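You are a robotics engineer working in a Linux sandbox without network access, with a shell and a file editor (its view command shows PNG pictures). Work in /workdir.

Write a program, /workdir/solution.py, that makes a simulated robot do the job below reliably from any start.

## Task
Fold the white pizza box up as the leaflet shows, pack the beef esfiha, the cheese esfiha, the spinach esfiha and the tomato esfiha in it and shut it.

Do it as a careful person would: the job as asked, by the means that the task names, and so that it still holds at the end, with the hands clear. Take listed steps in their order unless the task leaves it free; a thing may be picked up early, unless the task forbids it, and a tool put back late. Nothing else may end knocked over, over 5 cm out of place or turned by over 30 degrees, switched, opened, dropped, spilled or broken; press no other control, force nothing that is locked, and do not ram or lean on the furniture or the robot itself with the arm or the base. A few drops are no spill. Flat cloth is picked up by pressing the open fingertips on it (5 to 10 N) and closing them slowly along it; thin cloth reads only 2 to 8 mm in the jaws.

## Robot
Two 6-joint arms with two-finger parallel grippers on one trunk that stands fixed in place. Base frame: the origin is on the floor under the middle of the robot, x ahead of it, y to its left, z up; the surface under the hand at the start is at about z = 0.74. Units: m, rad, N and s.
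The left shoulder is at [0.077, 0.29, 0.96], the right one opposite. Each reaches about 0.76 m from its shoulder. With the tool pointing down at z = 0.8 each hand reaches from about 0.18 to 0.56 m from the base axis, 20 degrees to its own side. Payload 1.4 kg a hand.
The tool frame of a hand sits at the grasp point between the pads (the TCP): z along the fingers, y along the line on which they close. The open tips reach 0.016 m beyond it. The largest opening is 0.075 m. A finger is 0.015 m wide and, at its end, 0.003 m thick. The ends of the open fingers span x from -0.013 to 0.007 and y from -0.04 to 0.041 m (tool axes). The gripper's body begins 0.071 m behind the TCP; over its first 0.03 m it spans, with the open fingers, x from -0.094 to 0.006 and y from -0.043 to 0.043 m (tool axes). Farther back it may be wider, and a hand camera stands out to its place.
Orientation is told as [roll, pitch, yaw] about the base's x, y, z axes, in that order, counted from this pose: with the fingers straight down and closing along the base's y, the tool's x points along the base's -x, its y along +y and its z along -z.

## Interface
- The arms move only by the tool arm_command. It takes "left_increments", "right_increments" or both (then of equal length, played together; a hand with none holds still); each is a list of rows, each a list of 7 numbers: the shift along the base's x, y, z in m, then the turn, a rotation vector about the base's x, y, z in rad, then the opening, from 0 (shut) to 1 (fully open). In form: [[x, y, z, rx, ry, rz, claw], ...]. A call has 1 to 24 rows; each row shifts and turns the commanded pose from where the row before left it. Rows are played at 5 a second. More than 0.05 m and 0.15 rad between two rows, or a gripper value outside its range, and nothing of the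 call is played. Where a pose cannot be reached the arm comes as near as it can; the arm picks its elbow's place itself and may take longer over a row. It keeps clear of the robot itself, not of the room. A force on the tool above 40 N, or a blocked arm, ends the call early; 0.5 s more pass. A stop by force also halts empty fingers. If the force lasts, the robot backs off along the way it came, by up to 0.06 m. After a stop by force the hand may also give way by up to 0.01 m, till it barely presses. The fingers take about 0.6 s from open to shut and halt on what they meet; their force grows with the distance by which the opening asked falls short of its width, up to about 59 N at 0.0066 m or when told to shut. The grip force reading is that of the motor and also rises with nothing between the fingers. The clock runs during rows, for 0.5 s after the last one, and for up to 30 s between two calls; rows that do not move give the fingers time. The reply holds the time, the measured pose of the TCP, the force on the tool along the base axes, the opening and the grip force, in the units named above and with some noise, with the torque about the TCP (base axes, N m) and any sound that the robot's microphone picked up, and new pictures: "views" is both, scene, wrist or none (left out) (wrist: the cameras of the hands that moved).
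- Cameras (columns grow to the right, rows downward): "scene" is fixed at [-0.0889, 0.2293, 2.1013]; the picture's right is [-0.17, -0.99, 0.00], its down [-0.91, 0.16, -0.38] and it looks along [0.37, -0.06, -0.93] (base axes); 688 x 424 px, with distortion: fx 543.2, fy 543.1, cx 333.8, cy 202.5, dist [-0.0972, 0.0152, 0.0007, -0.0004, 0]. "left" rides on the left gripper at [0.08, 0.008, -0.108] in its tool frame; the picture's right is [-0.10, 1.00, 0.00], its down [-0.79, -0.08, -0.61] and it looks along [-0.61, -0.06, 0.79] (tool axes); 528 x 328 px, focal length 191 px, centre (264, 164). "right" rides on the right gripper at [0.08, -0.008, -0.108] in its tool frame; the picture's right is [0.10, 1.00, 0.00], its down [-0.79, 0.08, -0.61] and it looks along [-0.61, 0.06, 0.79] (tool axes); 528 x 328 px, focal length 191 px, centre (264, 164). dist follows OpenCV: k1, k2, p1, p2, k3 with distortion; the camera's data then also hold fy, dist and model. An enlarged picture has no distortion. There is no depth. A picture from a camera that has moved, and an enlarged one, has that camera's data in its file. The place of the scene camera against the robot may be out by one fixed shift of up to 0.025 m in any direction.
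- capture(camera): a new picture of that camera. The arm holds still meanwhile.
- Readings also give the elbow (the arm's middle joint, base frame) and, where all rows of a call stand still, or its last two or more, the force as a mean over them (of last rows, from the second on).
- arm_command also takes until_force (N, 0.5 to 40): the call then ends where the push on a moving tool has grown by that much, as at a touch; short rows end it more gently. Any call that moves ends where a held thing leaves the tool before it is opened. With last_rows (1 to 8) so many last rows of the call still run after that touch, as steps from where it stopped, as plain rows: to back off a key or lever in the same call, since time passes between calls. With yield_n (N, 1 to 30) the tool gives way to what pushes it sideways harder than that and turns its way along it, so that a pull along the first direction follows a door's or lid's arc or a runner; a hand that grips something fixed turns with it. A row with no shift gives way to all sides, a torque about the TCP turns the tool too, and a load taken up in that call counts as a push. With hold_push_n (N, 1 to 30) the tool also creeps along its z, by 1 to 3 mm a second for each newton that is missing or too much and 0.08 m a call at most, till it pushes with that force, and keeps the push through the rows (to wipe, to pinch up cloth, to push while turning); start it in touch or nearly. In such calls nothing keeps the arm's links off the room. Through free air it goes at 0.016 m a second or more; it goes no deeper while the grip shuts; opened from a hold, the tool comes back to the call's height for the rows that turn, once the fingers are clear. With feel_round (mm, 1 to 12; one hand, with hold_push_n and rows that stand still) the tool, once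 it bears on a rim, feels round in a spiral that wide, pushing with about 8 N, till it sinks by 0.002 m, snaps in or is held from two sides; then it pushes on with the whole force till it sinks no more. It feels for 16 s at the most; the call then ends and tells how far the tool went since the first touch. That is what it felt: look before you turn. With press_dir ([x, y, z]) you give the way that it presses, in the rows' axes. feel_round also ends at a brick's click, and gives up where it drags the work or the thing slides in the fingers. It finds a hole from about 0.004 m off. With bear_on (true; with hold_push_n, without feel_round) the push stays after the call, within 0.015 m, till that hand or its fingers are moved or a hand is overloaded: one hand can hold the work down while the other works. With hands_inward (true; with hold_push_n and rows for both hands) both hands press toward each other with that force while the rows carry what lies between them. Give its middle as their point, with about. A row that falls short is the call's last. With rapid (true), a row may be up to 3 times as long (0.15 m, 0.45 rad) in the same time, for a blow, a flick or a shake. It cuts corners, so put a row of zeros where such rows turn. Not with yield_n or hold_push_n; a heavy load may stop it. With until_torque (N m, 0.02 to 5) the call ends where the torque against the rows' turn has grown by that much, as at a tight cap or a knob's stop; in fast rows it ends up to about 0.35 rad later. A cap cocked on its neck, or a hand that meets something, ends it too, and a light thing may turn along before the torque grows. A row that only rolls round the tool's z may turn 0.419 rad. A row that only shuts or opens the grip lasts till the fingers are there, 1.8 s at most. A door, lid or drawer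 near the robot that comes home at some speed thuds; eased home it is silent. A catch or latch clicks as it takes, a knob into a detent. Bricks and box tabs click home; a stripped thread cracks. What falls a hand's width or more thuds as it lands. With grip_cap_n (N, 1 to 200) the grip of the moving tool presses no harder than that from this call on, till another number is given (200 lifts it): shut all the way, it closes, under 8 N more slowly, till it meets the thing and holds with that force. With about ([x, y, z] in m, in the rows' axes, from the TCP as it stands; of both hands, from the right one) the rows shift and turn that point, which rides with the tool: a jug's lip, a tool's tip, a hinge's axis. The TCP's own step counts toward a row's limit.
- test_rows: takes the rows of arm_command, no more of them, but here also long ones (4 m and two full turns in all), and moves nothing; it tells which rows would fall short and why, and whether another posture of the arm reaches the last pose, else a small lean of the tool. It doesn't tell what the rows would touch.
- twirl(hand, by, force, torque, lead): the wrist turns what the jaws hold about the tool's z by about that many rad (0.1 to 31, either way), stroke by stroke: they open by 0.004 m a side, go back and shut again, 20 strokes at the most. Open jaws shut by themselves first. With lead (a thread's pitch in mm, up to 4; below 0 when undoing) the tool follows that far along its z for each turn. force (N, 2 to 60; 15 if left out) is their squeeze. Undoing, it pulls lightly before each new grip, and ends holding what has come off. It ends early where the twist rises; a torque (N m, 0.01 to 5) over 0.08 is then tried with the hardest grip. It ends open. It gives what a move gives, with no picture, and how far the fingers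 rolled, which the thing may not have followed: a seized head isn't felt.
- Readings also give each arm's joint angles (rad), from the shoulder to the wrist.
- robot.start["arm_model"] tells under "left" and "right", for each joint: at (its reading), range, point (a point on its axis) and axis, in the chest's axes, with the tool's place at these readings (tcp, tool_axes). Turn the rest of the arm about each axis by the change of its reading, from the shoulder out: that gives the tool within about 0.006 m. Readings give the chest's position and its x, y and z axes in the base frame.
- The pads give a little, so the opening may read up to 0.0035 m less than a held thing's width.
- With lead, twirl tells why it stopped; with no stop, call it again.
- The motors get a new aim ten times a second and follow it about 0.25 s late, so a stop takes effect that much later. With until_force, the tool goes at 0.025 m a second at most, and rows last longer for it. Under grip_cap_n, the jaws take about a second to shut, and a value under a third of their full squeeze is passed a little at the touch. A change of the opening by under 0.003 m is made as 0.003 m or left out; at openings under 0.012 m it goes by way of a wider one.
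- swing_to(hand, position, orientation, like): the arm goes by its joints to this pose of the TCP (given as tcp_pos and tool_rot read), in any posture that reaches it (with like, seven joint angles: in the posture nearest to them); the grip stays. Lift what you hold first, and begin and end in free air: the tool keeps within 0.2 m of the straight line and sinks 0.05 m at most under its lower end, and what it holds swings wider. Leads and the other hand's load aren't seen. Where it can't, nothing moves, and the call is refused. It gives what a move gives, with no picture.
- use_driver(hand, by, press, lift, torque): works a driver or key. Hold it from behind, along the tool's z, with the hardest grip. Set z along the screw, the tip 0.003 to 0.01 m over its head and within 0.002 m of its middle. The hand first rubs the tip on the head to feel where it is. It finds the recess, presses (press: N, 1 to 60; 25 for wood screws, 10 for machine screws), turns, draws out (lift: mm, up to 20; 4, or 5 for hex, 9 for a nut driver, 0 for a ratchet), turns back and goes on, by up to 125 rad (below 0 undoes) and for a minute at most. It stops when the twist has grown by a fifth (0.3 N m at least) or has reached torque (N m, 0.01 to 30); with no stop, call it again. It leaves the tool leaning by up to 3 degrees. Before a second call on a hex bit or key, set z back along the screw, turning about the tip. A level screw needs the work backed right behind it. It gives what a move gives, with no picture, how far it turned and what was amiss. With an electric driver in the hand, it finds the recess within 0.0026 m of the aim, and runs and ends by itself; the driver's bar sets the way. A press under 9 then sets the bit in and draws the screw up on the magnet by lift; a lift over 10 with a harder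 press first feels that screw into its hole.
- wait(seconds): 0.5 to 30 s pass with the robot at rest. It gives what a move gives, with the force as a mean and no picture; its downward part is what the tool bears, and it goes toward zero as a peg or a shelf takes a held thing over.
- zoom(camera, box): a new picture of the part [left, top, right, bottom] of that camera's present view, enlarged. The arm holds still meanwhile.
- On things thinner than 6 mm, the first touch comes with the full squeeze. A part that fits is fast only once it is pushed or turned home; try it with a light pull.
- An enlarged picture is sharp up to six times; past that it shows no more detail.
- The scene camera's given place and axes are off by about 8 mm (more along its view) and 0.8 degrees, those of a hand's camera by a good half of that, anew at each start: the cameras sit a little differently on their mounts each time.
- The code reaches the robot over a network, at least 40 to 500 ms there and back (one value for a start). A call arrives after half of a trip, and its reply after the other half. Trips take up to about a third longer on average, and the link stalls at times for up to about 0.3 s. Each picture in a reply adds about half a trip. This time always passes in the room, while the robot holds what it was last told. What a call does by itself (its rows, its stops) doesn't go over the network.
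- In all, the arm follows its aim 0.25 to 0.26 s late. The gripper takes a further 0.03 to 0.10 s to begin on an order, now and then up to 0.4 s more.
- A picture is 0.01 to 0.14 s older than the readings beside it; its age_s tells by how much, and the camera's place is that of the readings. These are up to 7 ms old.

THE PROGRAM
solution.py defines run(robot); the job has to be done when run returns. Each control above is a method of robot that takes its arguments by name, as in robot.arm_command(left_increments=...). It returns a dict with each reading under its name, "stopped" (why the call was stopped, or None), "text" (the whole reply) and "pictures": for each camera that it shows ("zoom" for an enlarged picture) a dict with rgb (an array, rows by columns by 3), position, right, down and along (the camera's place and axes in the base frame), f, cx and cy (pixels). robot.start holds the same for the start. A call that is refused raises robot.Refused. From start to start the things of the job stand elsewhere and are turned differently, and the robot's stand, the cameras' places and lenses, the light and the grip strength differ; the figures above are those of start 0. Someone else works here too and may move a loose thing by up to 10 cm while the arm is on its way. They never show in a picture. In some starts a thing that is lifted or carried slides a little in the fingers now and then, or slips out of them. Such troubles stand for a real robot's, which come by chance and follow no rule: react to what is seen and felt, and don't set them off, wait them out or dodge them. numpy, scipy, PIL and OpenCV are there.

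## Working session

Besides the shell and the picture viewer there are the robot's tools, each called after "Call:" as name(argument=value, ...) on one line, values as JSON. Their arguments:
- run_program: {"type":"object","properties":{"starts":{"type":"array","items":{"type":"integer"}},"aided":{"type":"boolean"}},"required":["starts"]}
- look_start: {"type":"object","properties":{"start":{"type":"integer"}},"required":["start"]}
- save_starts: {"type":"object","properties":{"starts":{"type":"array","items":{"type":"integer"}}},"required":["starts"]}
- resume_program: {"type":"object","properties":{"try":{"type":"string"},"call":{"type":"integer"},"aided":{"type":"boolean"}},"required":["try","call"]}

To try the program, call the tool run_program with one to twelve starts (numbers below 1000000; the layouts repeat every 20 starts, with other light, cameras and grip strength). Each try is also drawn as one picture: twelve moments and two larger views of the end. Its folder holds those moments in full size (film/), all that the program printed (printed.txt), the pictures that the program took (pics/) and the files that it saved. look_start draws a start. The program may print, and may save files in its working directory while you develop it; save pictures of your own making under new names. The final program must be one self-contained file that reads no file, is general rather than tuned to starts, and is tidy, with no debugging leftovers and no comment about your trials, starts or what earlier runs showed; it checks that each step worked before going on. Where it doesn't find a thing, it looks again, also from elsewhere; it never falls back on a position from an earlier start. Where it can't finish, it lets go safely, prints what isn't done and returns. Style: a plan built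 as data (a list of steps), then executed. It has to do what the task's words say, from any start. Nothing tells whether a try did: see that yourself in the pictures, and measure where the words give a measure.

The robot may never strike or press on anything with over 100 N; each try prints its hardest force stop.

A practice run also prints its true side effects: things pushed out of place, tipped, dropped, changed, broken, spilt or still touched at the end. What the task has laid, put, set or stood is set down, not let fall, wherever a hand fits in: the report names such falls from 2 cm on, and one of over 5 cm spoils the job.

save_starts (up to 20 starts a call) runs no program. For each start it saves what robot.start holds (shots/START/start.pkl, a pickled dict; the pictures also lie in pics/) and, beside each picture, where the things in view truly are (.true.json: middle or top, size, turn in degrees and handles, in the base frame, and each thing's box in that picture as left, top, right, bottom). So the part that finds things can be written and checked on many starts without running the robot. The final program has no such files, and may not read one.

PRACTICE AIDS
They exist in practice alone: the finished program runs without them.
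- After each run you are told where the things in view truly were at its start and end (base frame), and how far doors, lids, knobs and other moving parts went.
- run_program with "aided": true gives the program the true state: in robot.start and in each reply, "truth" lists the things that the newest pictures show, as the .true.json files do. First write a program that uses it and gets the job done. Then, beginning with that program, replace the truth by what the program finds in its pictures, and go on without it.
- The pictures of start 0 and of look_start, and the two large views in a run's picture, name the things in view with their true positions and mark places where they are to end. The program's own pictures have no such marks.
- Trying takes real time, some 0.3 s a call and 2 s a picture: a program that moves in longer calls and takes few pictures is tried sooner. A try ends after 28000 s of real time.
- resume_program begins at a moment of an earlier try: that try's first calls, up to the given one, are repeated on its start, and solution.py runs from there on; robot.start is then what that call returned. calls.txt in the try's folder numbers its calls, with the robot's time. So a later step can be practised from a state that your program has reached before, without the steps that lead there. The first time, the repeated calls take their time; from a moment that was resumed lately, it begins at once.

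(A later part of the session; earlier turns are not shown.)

```bash
cd /workdir/dev; cat job.py
```

```text
from eyes import *

CREASE = .34  # The moment at which a crease gives, in N m.
HOPELESS = 30  # The cost of a step that cannot be done.
BRACE = vec(.55, .55, 0)  # The share of the working hand's push that the holding hand leans against.
LEANING_IN = (0, 0, 0, .2, .4, .6, .8, 1)
FLAT = pose(p=UP * CARD / 2)
AHEAD = vec(0, -1, 0)
SPOTS = np.c_[grid((.042, -.042), (.044, -.04)), [CARD] * 4]  # Where the esfihas go.
HEEL = vec(-.026, 0, -.02)  # From a fingertip to where the finger's slanting edge leaves the card that it pinches.
INSIDE = (-.055, -.025, 0, .025, .055)


def lowest_tip(R):
    """The corner of the fingertip that comes down first."""
    return TIP + np.clip(-R[..., 2, :1] * .05, -.006, .006) * vec(1, 0, 0)


def edgewise(heading, flip):
    """A hand that lies in the flat card's plane, pointing this way, with a finger on either face."""
    return spin(UP, heading) @ np.c_[(0, 1, 0), UP, (1, 0, 0)] @ spin(UP, 180 * flip)


def free_edge(name, states):
    """In each state, in the box's axes: the middle of a panel's free edge, the way out to it and the way in which it folds."""
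    _, hinge, axis, outline = PANELS[name]
    out = np.cross(UP, axis)
    T = np.array([panel_poses(FLAT, state)[name] for state in states])
    reach = ((outline - hinge[:2]) @ out[:2]).max() - (.003 if name == 'inner' else 0)
    return apply(T, hinge + out * reach), T[:, :3, :3] @ out, T[:, :3, 2]


def outer_face(name, states, reach):
    """In each state, in the box's axes: the place on a panel's outer face this far from its hinge,
    the way in which it folds and the way out along it."""
    _, hinge, axis, _ = PANELS[name]
    T = np.array([panel_poses(FLAT, state)[name] for state in states])
    along = T[:, :3, :3] @ np.cross(UP, axis)
    return apply(T, hinge - UP * CARD / 2) + along * np.reshape(reach, (-1, 1)), T[:, :3, 2], along


class Grasp:
    """Ways to set a hand across a hinge of the flat card: a place along it, either way round, tilted across it and along it."""

    def __init__(self, name, along, flip, wedge, lean):
        self.along, self.flip, self.wedge, self.lean = (np.asarray(a)[..., None] for a in (along, flip, wedge, lean))
        self.name, self.axis = name, PANELS[name][2]
        self.out = np.cross(UP, self.axis)

    def attitude(self, wedge, lean=None):
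        return spin(self.axis, -wedge) @ spin(self.out, self.lean if lean is None else lean) @ np.c_[-self.axis, self.out, -UP] @ spin(UP, 180 * self.flip)

    def finger(self, outward):
        """The point of a fingertip that lies this far outward from the middle of the jaws."""
        return lowest_tip(self.attitude(self.wedge)) + ((1 - 2 * self.flip) * outward)[..., None] * vec(0, 1, 0)

    def pushing(self, states, depth, outward=WIDE / 2, wedge=None):
        """Poses in which a fingertip, so deep past the panel's edge, holds it in these states:
        the outer finger's pad, or the inner one's back."""
        wedge = self.wedge if wedge is None else wedge
        edge, radial, normal = free_edge(self.name, states)
        angle = np.degrees(np.arctan2(radial[:, 2], radial @ self.out) + 1) % 360 - np.degrees(1)
        face = spin(self.axis, np.maximum(angle, 90 - wedge + 11 * (outward <= 0))) @ self.out
        tips = edge - normal * CARD / 2 - np.asarray(depth)[..., None] * face + self.along[..., None] * self.axis
        return placed(self.attitude(wedge), self.finger(outward), tips)

    def level(self):
        return Grasp(self.name, *(a[..., 0] for a in (self.along, self.flip, self.wedge, 0 * self.lean)))


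class Hands(Eyes):
    """What the hands can do with the card."""

    def __init__(self, robot):
        super().__init__(robot)
        self.chance, self.failures, self.set_down = np.random.default_rng(0), 0, set()

    def waver(self, n):
        """Chance additions to the cost of n ways, so that a step that has failed is not tried in just the same way again."""
        return self.chance.random(n) * min(self.failures, 3) * .4

    def holds(self, h, us, vs, force):
        """The ways in which a hand can press on the card where it lies on the table, with their cost."""
        spots = grid(us, vs)
        at = apply(self.world.base, np.c_[spots, np.full(len(spots), CARD / 2)])
        heading = self.heading(h, at.mean(0))
        g = grid(np.arange(-105, 106, 35), (0, 12, 24, 33, 40, 45), (-75, -50, -25, 0, 25, 50, 75))
        g = g[(g[:, 1] > 0) | (g[:, 2] == 0)]
        R = down(heading + g[:, 0], g[:, 1], heading + g[:, 2])
        T = placed(R, lowest_tip(R), at[:, None]).reshape(-1, 4, 4)
        off_middle = (((spots - spots.mean(0)) / (np.ptp(spots, axis=0) / 2)) ** 2).sum(1)
        cost = ((g[:, 1] / 70) ** 2 + (.1 * off_middle + squeeze(at[:, 0] - self.near - .01, .005))[:, None]).ravel()
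        cost += squeeze(self.world.chain[h].solve(T)[1], .015)
        keep = np.argsort(cost)[:2500]
        S = self.stance(h, T[keep], 0, force)
        cost = cost[keep] + squeeze(S.reach, .015) / 2 + squeeze(S.body, .014) + self.waver(len(keep)) / 2
        keep = np.argsort(cost)[:1200]
        return S.part(keep), cost[keep]

    def pair(self, h, paths, cost, grip, us, vs, states, push=NONE):
        """Picks one of a working hand's paths, and a pose in which the other hand holds the card down, in line with the push."""
        push = self.world.base[:3, :3] @ push
        forces = np.outer(np.arange(paths.shape[1]) < 2, push)
        S = self.stance(h, paths, grip, forces)
        body = np.minimum(S.body.min(1), self.stance(h, paths[:, 0], grip, -UP * 8).body + .006)
        cost = cost + self.waver(len(cost)) + squeeze(S.reach.min(1), .012) + squeeze(body, .01)
        cost += squeeze(S.gap_to_things(cKDTree(self.others()), tips=1).min(1), .015)
        if push.any():
            J = self.world.chain[h].jacobian(S.q[:, 0], apply(paths[:, 0], TIP) - unit(push) * WIDE / 2)[:, :3]
            lift = (J * J[:, 2:] * (1 / STIFFNESS + FLEX)).sum(-1)
            cost += np.maximum(lift @ unit(push) / lift[:, 2], 0) ** 2
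        best = HOPELESS, 0, None
        if cost.min() > HOPELESS:
            return best
        holds, hold_cost = self.holds(other(h), us, vs, -UP * 24 - push * BRACE)
        cloud, crowding = self.cloud(*states), np.full(len(hold_cost), np.nan)
        for i in np.argsort(cost)[:25]:
            total = cost[i] + hold_cost + np.cross(apply(holds.T, TIP) - apply(paths[i, 0], TIP), push)[:, 2] ** 2 + np.nan_to_num(crowding)
            for some in np.array_split(np.argsort(total), 12):
                if total[some[0]] > best[0] - .03:
                    break
                total[some] += squeeze(holds.part(some).gap_to_arm(S.part(i)), .02)
                new = some[np.isnan(crowding[some]) & (total[some] < best[0])]
                crowding[new] = squeeze(holds.part(new).gap_to_things(cloud), .012)
                total[new] += crowding[new]
                best = min(best, (total[some].min(), i, holds.T[some[total[some].argmin()]]), key=lambda plan: plan[0])
        return best

    def footing(self, grasp):
        """For each way to take a flat panel's edge: a cost for want of table under the finger,
        and whether the finger has room beside the table."""
        edge = free_edge(grasp.name, [{}])[0] + grasp.along * grasp.axis
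        x = apply(self.world.base, edge[:, None] + grid((-.012, .012), (-.012, .022)) @ np.array([grasp.axis, grasp.out]))[..., 0]
        return 2 * squeeze(x.min(1) - self.near + .007, .01), x.max(1) < self.near - .003

    def feel(self, h, T, point, level=TABLE):
        """Lowers a point of the hand onto a level surface to learn how high the hand truly is."""
        W, ch = self.world, self.world.chain[h]
        lever = ch.jacobian(ch.solve(T)[0], apply(T, point))[2] ** 2
        give, flex = (lever / STIFFNESS).sum(), lever @ FLEX
        T = moved(T, UP * (level + .003 - apply(T, point)[2]))
        for depth in np.arange(0, .014 + 14 * give, max(4 * give, .001)):
            self.go(h, T, force=-UP * depth / give)
            at, read = apply(W.tool(h), point), self.last[h + '_force'][2]
            borne = ((at[2] - level - .003 + depth) / give + read) / 2
            if depth and (borne > 6 and read < 2 * borne - 4 or read > 12):
                too_high = at[2] + max(borne, read) * flex - level
                self.trace('felt', h, point, vec(depth / give, borne, too_high * 1000))
                if too_high > .016:
                    raise Trouble('the hand has come down on something')
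                return W.touched(h, at, too_high, .0005 + 2.5 * flex)
        raise Trouble('the table is not where it was seen')

    def begin(self, h, T, grip, hold, force):
        """Brings a hand to where it starts its work, and has the other one press the card down."""
        self.travel(**{other(h): (moved(hold, UP * .015), 0), h: (T, grip)})
        self.see(h)
        self.hold(other(h), hold, force)
        self.see(h)

    def hold(self, h, T, force):
        self.feel(h, T, lowest_tip(T[:3, :3]), TABLE + CARD)
        self.play({h: [(T, None, -UP * force * share) for share in (.2, .4, .6, .8, .9, 1)]})
        self.holding[h] = -UP * force, BRACE

    def local(self, h):
        """The true pose of a tool in the box's axes."""
        return inv(self.in_world(np.eye(4))) @ self.tool(h)

    def keep_to(self, h, T, otherwise):
        """Checks that a hand has got to its pose: one that is far off has met more resistance, or less, than the card offers."""
        if np.abs((self.local(h) - T)[1:3, 3]).max() > .018:
            raise Trouble(otherwise)

    def let_go(self, h, away=UP * .015):
        T, push = self.goal[h], self.push[h]
        self.holding.pop(h, None)
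        self.play({h: [(T, None, push * share) for share in (.6, .3, 0)] + [(moved(T, away), None, NONE)]})

    def path(self, poses, forces=NONE, grips=None):
        """Poses and forces, given in the box's axes, as a path to play."""
        poses = self.in_world(poses.reshape(-1, 4, 4))
        return list(zip(poses, np.broadcast_to(grips, len(poses)), np.broadcast_to(forces, (len(poses), 3)) @ self.world.base[:3, :3].T))

    def work(self, h, poses, forces=NONE, grips=None, **kw):
        """Takes a hand through poses and forces given in the box's axes, while the holding hand leans against it."""
        paths = {h: self.path(poses, forces, grips)}
        if other(h) in self.holding:
            force, share = self.holding[other(h)]
            paths[other(h)] = [(self.goal[other(h)], None, force - push * share) for _, _, push in paths[h]]
        self.play(paths, **kw)

    def prise(self, h, grasp, states, push, lever):
        """Lifts a flat panel: one corner of a fingertip raises its cut edge by friction, and the other is rolled under it."""
        edge, radial, normal = free_edge(grasp.name, states)
        edge, side = edge - normal * CARD / 2 + grasp.along * grasp.axis, np.sign(grasp.lean)
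        corner = TIP + (1 - 2 * grasp.flip) * vec(side[0] * .006, WIDE / 2, 0)
        lifts = np.maximum(CREASE / lever - push * radial[:, 2], 0)

        def poses(at, lean, yaw):
            return placed(spin(UP, side * yaw) @ grasp.attitude(grasp.wedge, side * lean), corner, at)

        def where():
            return apply(self.local(h), corner)
        outside, full = poses(edge[0] + grasp.out * .007, 0, 8)[0], abs(grasp.lean[0])
        self.work(h, moved(outside, UP * .008))
        self.feel(h, self.in_world(outside), corner + (1 - 2 * grasp.flip) * vec(0, .003, 0))
        way_in = UP * .0007 - np.outer((0, 3, 7, 7, 7, 7, 7, 7), grasp.out / 1000)
        self.work(h, moved(outside, way_in), np.outer(LEANING_IN, -grasp.out * push) - UP)
        self.trace('in', h, corner, '')
        gap = UP * min(.09 * lever, .005)
        legs = [(edge[0] + gap * part, [0], [8], lifts[0] * share) for part, share in ((.6, .2), (.9, .3), (1, .3))]
        legs += [(edge[0] + gap, full * vec(.3, .65, 1, 1, 1), [8, 8, 8, 2, -4], lifts[0] * .2)]
        legs += [(at, [full], [-4], lift) for at, lift in zip(edge[1:], lifts[1:])]
        lag = 0
        for at, lean, yaw, lift in legs:
            self.work(h, poses(at + UP * lag, vec(*lean), vec(*yaw)), UP * lift - grasp.out * push)
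            miss = where() - at
            self.trace('prise', h, corner, np.round(miss * 1000, 1))
            lag = np.clip(lag - .8 * miss[2], -.006, .015)
            if miss @ grasp.out < -.02:
                self.work(h, poses(at + UP * .03, full, 0))
                raise Trouble('the edge slipped off the finger')

    def scoop(self, h, grasp, states, push, lever):
        """Lifts a flat panel that overhangs the table, with a finger's pad under its edge."""
        poses, radial = grasp.level().pushing(states, .009), free_edge(grasp.name, states)[1]
        lifts = np.maximum(CREASE / lever - push * radial[:, 2], 0)
        way_in = np.outer((10, 10, 3, 0, 0, 0, 0, 0), grasp.out / 1000) + np.outer((.02, 0, 0, 0, 0, 0, 0, 0), UP)
        self.work(h, moved(poses[0], way_in), np.outer(LEANING_IN, -grasp.out * push))
        self.work(h, poses, np.outer(lifts, UP) - grasp.out * push)
        self.trace('scoop', h, TIP, np.round((self.local(h) - poses[-1])[:3, 3] * 1000))

    def trace(self, *a):
        pass


class Job(Hands):
    """The actions. Each is a generator: it first yields how hard it is with the box where it is, and is then carried out."""

    def fold_over(self, name, push, most, dwell, alongs, vs, hands):
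        """Gets under a flat panel's edge and holds the panel so far over, and for so long, that it springs back to upright."""
        W, lever = self.world, np.ptp(PANELS[name][3][:, 0])
        flat, g = W.angles[name] < 10, grid(alongs, (0, 1), (5, 10, 15), (-15, 15))
        brink, overhangs = self.footing(Grasp(name, *g.T))
        cost = .3 * (g[:, 0] / .1) ** 2 + ((g[:, 2] - 12) / 20) ** 2 + brink * (flat & ~overhangs)
        g[:, 2] += 12 * overhangs
        angles = np.linspace(max(W.angles[name] - 8, 12), most, 24)
        states = [{name: a} for a in angles]
        depth, grips = np.interp(angles, (12, 45), (.005, lever / 4)), np.interp(angles, (30, 90), (WIDE, .026))
        ways = Grasp(name, *g.T)
        first = ways.level().pushing([{}] if flat else states[:1], 0 if flat else depth[0])
        paths = self.in_world(np.concatenate([first, ways.pushing(states, depth, grips / 2)[:, [0, 5, 10, 15, 20, 23]]], 1))
        us = ways.out[0] * vec(-.005, .01, .025)
        plans = [(*self.pair(h, paths, cost, .05, us, vs, states[12::5], -ways.out * push * flat), h) for h in hands]
        cost, i, hold, h = min(plans, key=lambda plan: plan[0])
        yield cost
        self.trace('plan', None, None, (h, [round(float(p[0]), 2) for p in plans], g[i] * (1000, 1, 1, 1), apply(inv(W.base) @ hold, TIP)[:2] * 1000))
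        grasp, cracking = Grasp(name, *g[i]), [{name: a} for a in (0, 11, 17, 24, 31, 37)]
        self.begin(h, moved(paths[i, 0], W.base[:3, :3] @ grasp.out * .008 + UP * .035), WIDE, hold, 26)
< truncated lines 261-409 >
...ans, firsts, lasts), np.linspace(0, 1, 7), pose(p=-UP * .05)
        paths = self.in_world(np.concatenate([poses(g, [0]) @ away, poses(g, [0], back=True) @ away, poses(g, shares)], 1))
        cost = (g[:, 1] / 50) ** 2 + ((g[:, 2] - firsts[0]) / 40) ** 2 + (lasts[0] - g[:, 3]) / 25
        cloud = self.cloud(leave=[name] + [parent] * (parent != 'lid'))
        cost += squeeze(self.stance('left', self.in_world(poses(g, shares, {})), .003).gap_to_things(cloud, .045).min(1), .003)
        plans = [(*self.pair(h, paths, cost, .003, us, vs, [{name: lasts[0]}]), h) for h in HANDS]
        cost, i, hold, h = min(plans, key=lambda plan: plan[0])
        yield cost
        self.trace('plan', None, None, (h, [round(float(p[0]), 2) for p in plans], g[i], apply(inv(W.base) @ hold, TIP)[:2] * 1000))
        path, back = poses(g[i:i + 1], np.linspace(0, 1, 15))[0], poses(g[i:i + 1], np.linspace(1, 0, 7), back=True)[0]
        swing = apply(poses(g[i:i + 1] * (1, 1, 0, 1), [0])[0, 0], TIP) - apply(path[0], TIP)
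        over, grip = moved(path[0], swing / 2), .034 + np.linalg.norm(swing)
        self.begin(h, self.in_world(over @ away), grip, hold, 18)
        self.work(h, np.array([over, path[0], path[0], path[0]]), grips=(grip, .012, 0, 0))
        self.trace('pinched', h, TIP, self.last[h + '_opening'] * 1000)
        if not .001 < self.last[h + '_opening'] < .005:
            raise Trouble('the card is not between the fingers')
        self.work(h, path)
        self.call('wait', seconds=2.5 + .6 * float(lasts[0] - g[i, 3]))
        self.trace('twisted', h, TIP, '')
        self.work(h, back)
        self.work(h, back[-1], grips=.025)
        self.work(h, back[-1] @ away)
        self.let_go(other(h))
        W.doubt(**{k: (None, 5) for k in lineage(parent)})

    def fold_ear(self, name):
        W, side, (s, end) = self.world, PANELS[name][0], np.sign(PANELS[name][1][:2])
        upright = {side: 90} if W.angles[side] < 80 else {}
        vs = [-.055, 0, .055] + [-.175, -.125] * bool(W.angles['front'] < 10) + [.19, .25] * bool(W.angles['lid'] + W.angles['back'] < 10)
        return self.twist(name, (s * .118, end * .128), 90 + s * 90, (-24, -12, 0, 12, 24), (-10, 5, 20), (164, 158, 151, 144), (-.055, 0, .055), vs, {name: 90, **upright}, upright)

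    def crease_flap(self):
        return self.twist('flap', (0, .343), -90, (-45, -30, -15, 0, 15, 30, 45), (0,), (130, 123, 115), INSIDE, INSIDE, {'flap': 68}, {'back': 15})

    def raise_lid(self):
        """Prises up the end of the lid and takes it up until the back wall stands."""
        W, h = self.world, 'left'
        # back, lid, flap, tilt of the hand (degrees), depth (mm), push on the face and toward the box (N)
        rise = vec((1, .5, 0, 25, 4, .5, 5), (1.5, 1, 0, 42, 7, .5, 4), (3, 2.5, 0, 42, 18, 1, 3), (8, 7, 1, 42, 22, 1.5, 0),
                   (20, 10, 1, 42, 22, 1.5, 0), (35, 9, 1, 42, 22, 1.5, 0), (50, 9, 1, 40, 22, 1.5, 0),
                   (65, 9, 1, 38, 22, 1.5, 0), (80, 9, 1, 35, 22, 1.5, 0), (90, 15, 2, 35, 22, 2, 0), (90, 30, 2, 35, 22, 2, 0))
        states = [dict(zip(('back', 'lid', 'flap'), row)) for row in rise]
        g = grid((-.04, 0, .04), (0, 1), (5, 10, 15), (-15, 15))
        ways = Grasp('flap', *g.T)
        paths = self.in_world(np.concatenate([ways.level().pushing([{}], 0), ways.pushing(states, rise[:, 4] / 1000, wedge=rise[:, 3])], 1))
        cost = .3 * (g[:, 0] / .1) ** 2 + ((g[:, 2] - 12) / 20) ** 2 + self.footing(ways)[0]
        cost, i, hold = self.pair(h, paths, cost, WIDE, INSIDE, INSIDE, states[-3:], -ways.out * 6)
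        yield cost
        self.trace('plan', None, None, (cost, g[i] * (1000, 1, 1, 1), apply(inv(W.base) @ hold, TIP)[:2] * 1000))
        grasp = Grasp('flap', *g[i])
        self.begin(h, moved(paths[i, 0], W.base[:3, :3] @ grasp.out * .008 + UP * .035), WIDE, hold, 22)
        self.prise(h, grasp, [{}], 8, .27)
        poses = grasp.pushing(states, rise[:, 4] / 1000, wedge=rise[:, 3])
        forces = free_edge('flap', states)[2] * rise[:, 5:6] - np.outer(rise[:, 6], grasp.out)
        for k in range(len(poses)):
            self.work(h, poses[k], forces[k])
            self.trace('rise', h, TIP, np.round((self.local(h) - poses[k])[1:3, 3] * 1000))
        self.work(h, np.r_[poses[:4:-1], moved(poses[5], vec((0, .03, 0), (0, .09, .04)))])
        self.let_go(other(h))
        W.doubt(flap=(None, 3))

    def roll_front(self):
        """Raises the front wall, rolls its end over the ears with one finger, and pinches the double wall till its tabs take."""
        W, h = self.world, 'right'
        # front, top, inner, tilt of the hand (degrees), depth or opening (mm), push on the face and toward the box (N)
        rise = vec((3, 2, 1, 25, 4, 1, 7), (4, 3, 2, 42, 7, 1, 6), (8, 6, 5, 42, 18, 1.5, 5), (14, 8, 7, 42, 20, 3.5, 1),
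                   (25, 8, 7, 42, 20, 3.5, 0), (40, 7, 6, 40, 20, 3, 0), (55, 5, 5, 35, 20, 3, 0), (70, 5, 5, 28, 20, 3, 0),
                   (90, 6, 6, 20, 18, 4, 0))
        roll = vec((40, 0, 0, 30, 52, 0, 0), (65, 3, 3, 30, 52, 2, 0), (90, 6, 6, 28, 52, 4, 0), (91, 20, 10, 26, 52, 7, 0),
                   (91, 40, 8, 24, 54, 6, 0), (91, 60, 8, 22, 56, 6, 0), (91, 80, 8, 20, 56, 6, 0), (90, 90, 15, 16, 52, 7, 0),
                   (90, 90, 30, 10, 44, 7, 0), (90, 90, 45, 4, 36, 6, 0), (90, 90, 60, 0, 27, 4, 0), (90, 90, 75, 0, 18, 2, 0),
                   (90, 90, 90, 0, 10, 0, 0))

        def states(table):
            return [dict(zip(('front', 'top', 'inner'), row)) for row in table]

        def forces(table):
            return free_edge('inner', states(table))[2] * table[:, 5:6] + np.outer(table[:, 6], (0, 1, 0))

        def rising(grasp):
            return grasp.pushing(states(rise), rise[:, 4] / 1000, wedge=rise[:, 3])

        def rolling(flip, lean):
            depth = np.interp(np.arange(-len(roll), 0), (-5, -3, -1), (.012, .003, .004))
            outward = -roll[:, 4] / 2000 - .002 * (roll[:, 3] > 12)
            return Grasp('inner', 0 * flip, flip, 0 * flip, lean).pushing(states(roll), depth, outward, roll[:, 3])
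        flat, g = W.angles['front'] < 25, grid((-.02, 0, .02), (1,), (5, 10, 15), (-15, 15), (-20, -10, 0, 10, 20))
        roll[:, :3] = np.maximum(roll[:, :3], [min(W.angles[name], 75) for name in ('front', 'top', 'inner')])
        ways = Grasp('inner', *g.T[:4])
        paths = [ways.level().pushing([{}], 0), rising(ways)[:, [1, 5, 8]]] * int(flat) + [rolling(g[:, 1], g[:, 4])[:, ::2]]
        paths = self.in_world(np.concatenate(paths, 1))
        cost = .3 * (g[:, 0] / .1) ** 2 + ((g[:, 2] - 12) / 20) ** 2 + (g[:, 4] / 40) ** 2 + self.footing(ways)[0] * flat
        cost, i, hold = self.pair(h, paths, cost, .05, (-.05, -.025, 0, .025, .05), (0, .02, .04, .06), states(roll)[2::4], -ways.out * 10)
        yield cost
        self.trace('plan', None, None, (cost, g[i] * (1000, 1, 1, 1, 1), apply(inv(W.base) @ hold, TIP)[:2] * 1000))
        grasp = Grasp('inner', *g[i, :4])
        self.begin(h, moved(paths[i, 0], W.base[:3, :3] @ grasp.out * (.008 if flat else .05) + UP * .035), WIDE, hold, 26)
        if flat:
            self.prise(h, grasp, [{}], 10, .1)
            poses = rising(grasp)
            for k in range(len(poses)):
                self.work(h, poses[k], forces(rise)[k])
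                self.trace('rise', h, TIP, np.round((self.local(h) - poses[k])[1:3, 3] * 1000))
                self.keep_to(h, poses[k], 'the wall does not rise')
            self.work(h, np.r_[poses[:4:-1], moved(poses[5], vec((0, -.02, 0), (0, -.09, 0)))])
        poses, self.clicks = rolling(g[i, 1], g[i, 4]), 0
        self.work(h, moved(poses[0], grasp.out * .05), grips=roll[0, 4] / 1000)
        for k in range(len(poses)):
            self.work(h, poses[k], forces(roll)[k], roll[k, 4] / 1000)
            self.trace('roll', h, TIP, (np.round((self.local(h) - poses[k])[1:3, 3] * 1000), self.last[h + '_opening'], self.last[h + '_finger_force']))
            self.keep_to(h, poses[k], 'the wall does not roll over')
        self.latch(h, poses[-1])
        self.work(h, poses[-1], grips=.03, grip_cap_n=200)
        self.work(h, moved(poses[-1], UP * .06))
        self.let_go(other(h))
        W.doubt(fearN=(90, 2), fearF=(90, 2), sideN=(90, 2), sideF=(90, 2))

    def latch(self, h, T):
        """Pinches the double wall, rocking to lift its tabs over the floor,
        then strokes it down with an ever lighter grip till both tabs click."""
        for rock in (0, 8, 14, 14):
            rocked = placed(spin((1, 0, 0), rock) @ T[:3, :3], TIP, apply(T, TIP))
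            self.work(h, np.array([T] * 4 + [rocked] * 3 + [T] * 2), grips=0, grip_cap_n=200)
            self.trace('down', h, TIP, (rock, self.last[h + '_opening'] * 1000, self.last[h + '_finger_force']))
            if self.last[h + '_opening'] < .004:
                raise Trouble('the wall is not between the fingers')
            for cap in (32, 24, 17, 13, 10):
                if self.last[h + '_opening'] < .0115 and self.clicks < 2:
                    self.work(h, np.array([T] * 3), -UP * (10 if cap > 30 else 20), grip_cap_n=cap)
                    self.trace('down', h, TIP, (cap, self.last[h + '_opening'] * 1000, self.last[h + '_finger_force']))
            self.work(h, T)
            if self.clicks > 1:
                return
            self.work(h, np.array([T] * 3), grips=.018, grip_cap_n=200)

    def pointing(self, h, hinge, tips, tilts, grip, outward):
        """Poses that bring a fingertip to these places, the hand pointing inward across a hinge and leaning as suits the arm."""
        g = grid((0, 1), (-30, -20, -10, 0, 10, 20, 30))
        grasp = Grasp(hinge, 0 * g[:, 0], g[:, 0], 45 + 0 * g[:, 0], g[:, 1])
        poses = placed(grasp.attitude(tilts + 0 * g[:, :1]), grasp.finger(np.reshape(outward, -1)), tips)
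        S = self.stance(h, self.in_world(np.concatenate([moved(poses[:, :1], grasp.out * .05), poses], 1)), grip)
        cost = (g[:, 1] / 30) ** 2 + squeeze(S.reach.min(1), .02) + squeeze(S.body.min(1), .02) + squeeze(S.gap_to_things(cKDTree(self.others()), 1).min(1), .02)
        return cost.min(), poses[cost.argmin()]

    def shut(self):
        """The left hand brings the lid over and ends astride the back edge, while the right one backs the front wall."""
        W = self.world
        # back, lid, tilt of the hand (degrees), tip from the hinge and opening (mm), push on the face and toward the hinge (N)
        over = vec((45, 10, 55, 165, 20, .6, 0), (56, 12, 55, 160, 20, .9, .3), (62, 13, 55, 125, 40, 1.2, .6),
                   (68, 14, 55, 90, 70, 1.8, .9), (74, 15, 55, 65, 70, 2.5, 1.2), (84, 17, 52, 55, 70, 3.2, 1),
                   (90, 22, 50, 55, 70, 4, 0), (90, 32, 47, 55, 70, 5, 0), (90, 45, 43, 55, 70, 5, 0),
                   (90, 58, 40, 55, 70, 5, 0), (90, 68, 37, 55, 70, 4.5, 0))
        now = W.angles['back'], min(W.angles['lid'], 60)
        over = over[over[:, :2].sum(1) > min(sum(now), 150)]
        over = np.r_[[(*now, *over[0, 2:5], 0, 0)], over]
        tips, normal, along = outer_face('lid', [dict(back=a, lid=b) for a, b in over[:, :2]], over[:, 3] / 1000)
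        grips, off = over[:, 4] / 1000, -normal[0] * .022
        cost, left = self.pointing('left', 'lid', tips, over[:, 2], .07, -grips / 2 - .001)
        right = self.pointing('right', 'front', vec((0, -.0985, .028)), vec(45), 0, 0)[1][0]
        tucking = vec((0, -.13, .11), (0, -.07, .11), (0, -.08, .04))
        yield cost + self.pointing('right', 'front', tucking, vec(40, 12, 14), .06, 0)[0]
        self.travel(right=(self.in_world(moved(right, AHEAD * .025 + UP * .01)), 0), left=(self.in_world(moved(left[0], off - AHEAD * .045)), grips[0]))
        self.see('right')
        self.work('right', moved(right, np.outer((.015, .005, .001), AHEAD)))
        self.holding['right'] = NONE, vec(.8, .8, 0)
        self.work('left', moved(left[0], np.array([off - AHEAD * .045, off])))
        self.work('left', left, normal * over[:, 5:6] - along * over[:, 6:], grips, step=.012)
        self.trace('over', 'left', TIP, np.round((self.local('left') - left[-1])[1:3, 3] * 1000))
        self.let_go('right', W.base[:3, :3] @ AHEAD * .03)
        W.doubt(.003, 1, back=(90, 1), lid=(68, 4))
        self.tuck_flap()

    def tuck_flap(self):
        """With the left hand behind the back wall, the right one comes astride the lid's end:
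        one finger bends the flap in while the other takes the lid down."""
        W, h = self.world, 'right'
        astride, push = inv(self.in_world(np.eye(4))) @ self.goal['left'], self.push['left'] @ W.base[:3, :3]
        ready = self.pointing(h, 'front', vec((0, -.13, .1)), vec(40), .06, 0)[1][0]
        self.work(h, moved(ready, vec((0, -.01, -.03), (0, 0, .015))), grips=.06)
        self.see(h)
        lid, flap = min(W.angles['lid'], 71), W.angles['flap']
        # lid, flap (degrees), outer fingertip from the flap's hinge and off its face (mm), push on the flap and on the lid (N)
        tuck = vec((lid - 4, flap, 31, 14, 0, 0), (lid, flap, 31, 3, 0, 0), (73, 78, 31, 0, 1, 1), (73, 94, 31, 0, 3, 1),
                   (73, 110, 30, 0, 4.5, 1), (77, 110, 30, 0, 4.5, 1.5), (80.5, 107, 26, 0, 4, 1.5), (81, 96, 16, 0, 2, 1.5),
                   (81.5, 90, 8, 22, 0, 1.5), (87, 90, 13, 24, 0, 3), (91, 90, 15, 24, 0, 4), (91, 90, 15, 24, 0, 7))
        states = [dict(back=90, lid=a, flap=b) for a, b in tuck[:, :2]]
        outer, normal, _ = outer_face('flap', states, tuck[:, 2] / 1000)
        inner, inward, _ = outer_face('lid', states, .152)
        outer, forces = outer - normal * tuck[:, 3:4] / 1000, normal * tuck[:, 4:5] + inward * tuck[:, 5:]
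        span = inner - outer
        poses = self.pointing(h, 'front', (outer + inner) / 2, np.degrees(np.arctan2(span[:, 2], span[:, 1])), .05, 0)[1]
        lag = NONE
        for k, (T, force, grip) in enumerate(zip(poses, forces, np.linalg.norm(span, axis=1))):
            self.play({h: self.path(moved(T, lag), force, grip), 'left': self.path(astride, push * (k < 3) - force * (0, .8, 0))})
            miss = (self.local(h) - T)[:3, 3]
            self.trace('tuck', 'right', TIP, (np.round(miss[1:] * 1000), round(grip * 1000)))
            lag = np.clip(lag - miss * (0, .7, .7), (0, -.01, -.005), (0, .015, .005))
        self.let_go('left', W.base[:3, :3] @ vec(0, .02, .04))
        self.trace('home', 'right', TIP, '')
        self.let_go(h, UP * .05)
        self.trace('home', 'right', TIP, '')

    def press_lid(self):
        """Presses the end of a lid that stands ajar down onto the walls."""
        h = 'right'
        cost, poses = self.pointing(h, 'front', vec(0, -.055, 0) + np.outer((.12, .05, .05), UP), vec(10, 10, 10), 0, 0)
        yield cost
        self.travel(left=(PARK['left'], None), right=(self.in_world(poses[0]), 0))
        self.see(h)
        self.work(h, poses[1:], np.outer((3, 8), -UP), step=.008)
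        self.trace('home', 'right', TIP, '')
        self.let_go(h, UP * .05)
```

```bash
cd /workdir/dev; sed -n 258,412p job.py
```

```text
        self.trace('plan', None, None, (h, [round(float(p[0]), 2) for p in plans], g[i] * (1000, 1, 1, 1), apply(inv(W.base) @ hold, TIP)[:2] * 1000))
        grasp, cracking = Grasp(name, *g[i]), [{name: a} for a in (0, 11, 17, 24, 31, 37)]
        self.begin(h, moved(paths[i, 0], W.base[:3, :3] @ grasp.out * .008 + UP * .035), WIDE, hold, 26)
        if flat:
            (self.scoop if overhangs[i] else self.prise)(h, grasp, cracking, push, lever)
            self.work(h, moved(self.local(h), np.outer((0, 0, 0, .012), grasp.out)), np.outer((.6, .3, 0, 0), -grasp.out * push))
        _, radial, normal = free_edge(name, states)
        poses = grasp.pushing(states, depth, grips / 2)
        forces = normal * np.interp(angles - angles[0], (0, 18), (0, 1))[:, None] * np.interp(angles, (130, 150), (7, 11))[:, None]
        forces -= radial * np.interp(angles, (12, 20, 60), (0, 4, 0))[:, None] * flat
        self.work(h, moved(poses[0], grasp.out * .01 - UP * .002))
        self.work(h, poses, forces, grips)
        self.trace('over', h, grasp.finger(vec(grips[-1] / 2))[0], '')
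        self.call('wait', seconds=dwell)
        self.trace('over', h, grasp.finger(vec(grips[-1] / 2))[0], '')
        back = np.flatnonzero(angles > 62)[::-1]
        self.work(h, poses[back], forces[back] * np.linspace(1, 0, len(back))[:, None], grips[back])
        self.work(h, moved(poses[back[-1]], UP * .035))
        self.let_go(other(h))
        W.doubt(**{k: (-16, 8) for k in FOLDS if PANELS[k][0] == name})

    def raise_side(self, name):
        return self.fold_over(name, 13, 150, 8, (-.05, -.025, 0, .025, .05), (-.06, -.03, 0, .03, .06), HANDS)

    def crease_wing(self, name):
        alongs = np.sign(PANELS[name][1][0]) * vec(.025, .01, -.01, -.03)
        return self.fold_over(name, 16, 160, 1, alongs, (.175, .19, .205, .22, .24), ['left'])

    def slide(self, target):
        """Takes the box by a standing wall and slides it to a new place."""
        W, grasps, cost = self.world, [], []
        g = grid((0, 1), (-.04, 0, .04), (-40, -20, 0, 20, 40))
        for name in self.standing():
            R = Grasp(name, *g.T[[1, 0]], 0 * g[:, 0], g[:, 2]).attitude(np.zeros((len(g), 1)))[:, 0]
            middle, inward, _ = outer_face(name, [W.angles], .023)
            grasps += list(placed(R, TIP, middle + inward * (.005 if name == 'front' else .0015) + g[:, 1:2] * PANELS[name][2]))
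            cost += list((g[:, 2] / 60) ** 2 + (g[:, 1] / .1) ** 2)
        grasps, cloud = np.array(grasps), self.cloud(leave=('front', 'top', 'inner', 'sideN', 'sideF'))
        paths, best = self.in_world(self.way_to(target) @ grasps[:, None]), (np.inf,)
        for h in HANDS:
            S = self.stance(h, np.concatenate([paths, moved(paths[:, [0, -1]], UP * .05)], 1), .04)
            total = cost + squeeze(S.reach.min(1), .02) + squeeze(S.body.min(1), .02) + squeeze(S.gap_to_things(cKDTree(self.others())).min(1), .015)
            total += squeeze(self.stance(h, paths[:, 0], .04).gap_to_things(cloud), .008) + self.waver(len(total))
            best = min(best, (total.min(), total.argmin(), h))
        cost, i, h = best
        yield cost
        wall = self.standing()[i // len(g)]
        self.trace('plan', None, None, (round(cost, 2), h, wall, g[i % len(g)]))
        self.travel(**{other(h): (PARK[other(h)], None), h: (moved(paths[i, 0], UP * .045), .04)})
        self.see(h)
        self.work(h, grasps[[i] * 2])
        self.work(h, grasps[[i] * 6], grips=0, grip_cap_n=25)
        self.trace('pinched', h, TIP, self.last[h + '_opening'] * 1000)
        held = inv(self.tool(h)) @ W.base
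        self.play({h: [(moved(T, UP * .003), None, NONE) for T in paths[i]] + [(paths[i, -1], None, NONE)]}, step=.012, turn=.06)
        now = self.tool(h) @ held
        W.base = box_pose(*now[:2, 3], np.arctan2(now[1, 0], now[0, 0]))
        self.play({h: [(paths[i, -1], .04, NONE)] * 3 + [(moved(paths[i, -1], UP * .05), None, NONE)]}, grip_cap_n=200)
        W.doubt(**{wall: (max(W.angles[wall], 84), 4)})

    def standing(self):
        return [name for name in ('sideN', 'sideF', 'front') if self.world.angles[name] > 65]

    def way_to(self, target):
        """Five poses from the box's place to another, in its own axes."""
        shift, shares = inv(self.world.base) @ target, np.linspace(0, 1, 5)
        return pose(rot(np.outer(shares, rotvec(shift[:3, :3]))), np.outer(shares, shift[:3, 3]))

    def pack(self, name):
        """Lifts an esfiha with a light grip and sets it down in a free corner of the box."""
        h, lift, yaws, tilts = 'right', UP * .065, np.arange(-100, 101, 10), np.arange(0, 41, 8)
        there = [at for k, at in self.food.items() if k != name and self.in_box(k)]
        spots = apply(self.in_world(np.eye(4)), SPOTS)
        spot = spots[np.argmax([min([np.linalg.norm(at - taken) for taken in there] + [.07]) for at in spots])]

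        def around(at, yaw, tilt):
            yaw = yaw + self.heading(h, at)
            return placed(down(yaw, tilt, yaw), TIP - UP * .005, at + UP * .009)

        def costs(at, opening):
            T = around(at, yaws, tilts[:, None])
            S = self.stance(h, np.array([T, moved(T, lift)]), opening)
            cost = squeeze(S.own.min(0), .015) + squeeze(S.gap_to_things(self.cloud(leave=[name])).min(0), .008)
            return cost + (yaws / 200) ** 2 + (tilts[:, None] / 80) ** 2
        put_cost = costs(spot, .064)
        yield put_cost.min()
        self.look_for_food(name)
        for _ in range(5):
            was, g = self.food[name], grid(tilts, yaws, yaws)
            opening = .066 if self.in_box(name) else WIDE
            cost = (costs(was, opening)[:, :, None] + put_cost[:, None]).ravel() + ((g[:, 1] - g[:, 2]) / 200) ** 2 + self.waver(len(g))
            best = np.argsort(cost)[:60]
            arcs = np.stack([around(was + (spot - was) * t + lift, g[best, 1:] @ (1 - t, t), g[best, 0]) for t in np.linspace(0, 1, 9)], 1)
            cost = cost[best] + squeeze(self.stance(h, arcs, .055).own.min(1), .012)
            self.trace('plan', None, None, (g[best[cost.argmin()]], round(cost.min(), 2)))
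            if cost.min() > HOPELESS / 2:
                raise Trouble('the fingers do not get round it')
            arc = arcs[cost.argmin()]
            self.travel(right=(moved(arc[0], -UP * .01), opening))
            if (pick := self.close_in(h, name, moved(arc[0], -lift))) is not None:
                return self.carry(h, name, pick, arc, moved(arc[-1], -lift - UP * .001))
        raise Trouble('it is not where it was')

    def close_in(self, h, name, pick):
        """Comes down to just over an esfiha, looking on the way. Gives the pose to grip it in, or None if it has been moved."""
        was, view = self.food[name], self.picture(h)
        if name not in self.food_in(view):
            self.look_for_food(name)
        elif np.linalg.norm(self.food[name] - was) < .012:
            pick = moved(pick, self.food[name] - was)
            self.go(h, moved(pick, UP * .023))
            if lies_still(view, self.picture(h), self.food[name]):
                return pick
            self.trace('shift', None, None, name)
            self.look_for_food(name)
        return None

    def carry(self, h, name, pick, arc, put):
        self.go(h, moved(pick, UP * .008))
        self.feel(h, pick, lowest_tip(pick[:3, :3]), FOOD_FLOOR)
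        self.play({h: [(pick, None, NONE)] * 2})
        self.play({h: [(pick, 0, NONE)] * 10}, grip_cap_n=4)
        self.trace('gripped', h, TIP, (self.last[h + '_opening'] * 1000, self.last[h + '_finger_force']))
        for leg in (moved(pick, UP * vec([.004])), moved(pick, UP * vec([.03], [.065])), arc[1:], moved(put, UP * vec([.03], [.012], [.004], [0], [0])), []):
            if not .04 < self.last[h + '_opening'] < .062:
                raise Trouble('it is not in the fingers')
            self.carrying = pick, put
            self.play({h: [(T, None, NONE) for T in leg]}, step=.02, turn=.1, carrying=True)
            self.trace('carry', h, TIP, (self.last[h + '_opening'] * 1000, self.last[h + '_finger_force']))
        self.play({h: [(put, .064, NONE)] * 4})
        self.carrying, self.food[name] = (), apply(put, TIP) * (1, 1, 0) + UP * FOOD_FLOOR
        self.set_down.add(name)
        self.play({h: [(moved(put, UP * .07), None, NONE)]}, grip_cap_n=200)

    def in_box(self, name):
        return name in self.food and np.abs(apply(inv(self.world.base), self.food[name])[:2]).max() < .075

    def twist(self, name, tip, heading, leans, firsts, lasts, us, vs, rests, ends):
        """Pinches a panel and twists it past its angle of rest, while the folds that carry it go to their ends.
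        A lesser twist is held for longer."""
        W, (parent, hinge, axis, _) = self.world, PANELS[name]

        def poses(ways, shares, ends=ends, back=False):
            flip, lean, first, last = ways.T
            start = {**W.angles, **rests} if back else W.angles
            first = start[name] + first * (not back)
            states = [{**start, **{k: start[k] + (a - start[k]) * t for k, a in ends.items()}} for t in shares]
            carrier = np.array([panel_poses(FLAT, state)[parent] for state in states])
            turn = turn_about(hinge, axis, np.radians(first[:, None] + np.outer(last - first, shares)))
            R, out = edgewise(heading + lean, flip), np.cross(UP, axis)
            return carrier @ turn @ placed(R, TIP, vec(*tip, 0) + np.outer(np.maximum(-R @ HEEL @ out - .016, 0), out))[:, None]
        g, shares, away = grid((0, 1), leans, firsts, lasts), np.linspace(0, 1, 7), pose(p=-UP * .05)
        paths = self.in_world(np.concatenate([poses(g, [0]) @ away, poses(g, [0], back=True) @ away, poses(g, shares)], 1))
        cost = (g[:, 1] / 50) ** 2 + ((g[:, 2] - firsts[0]) / 40) ** 2 + (lasts[0] - g[:, 3]) / 25
        cloud = self.cloud(leave=[name] + [parent] * (parent != 'lid'))
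```

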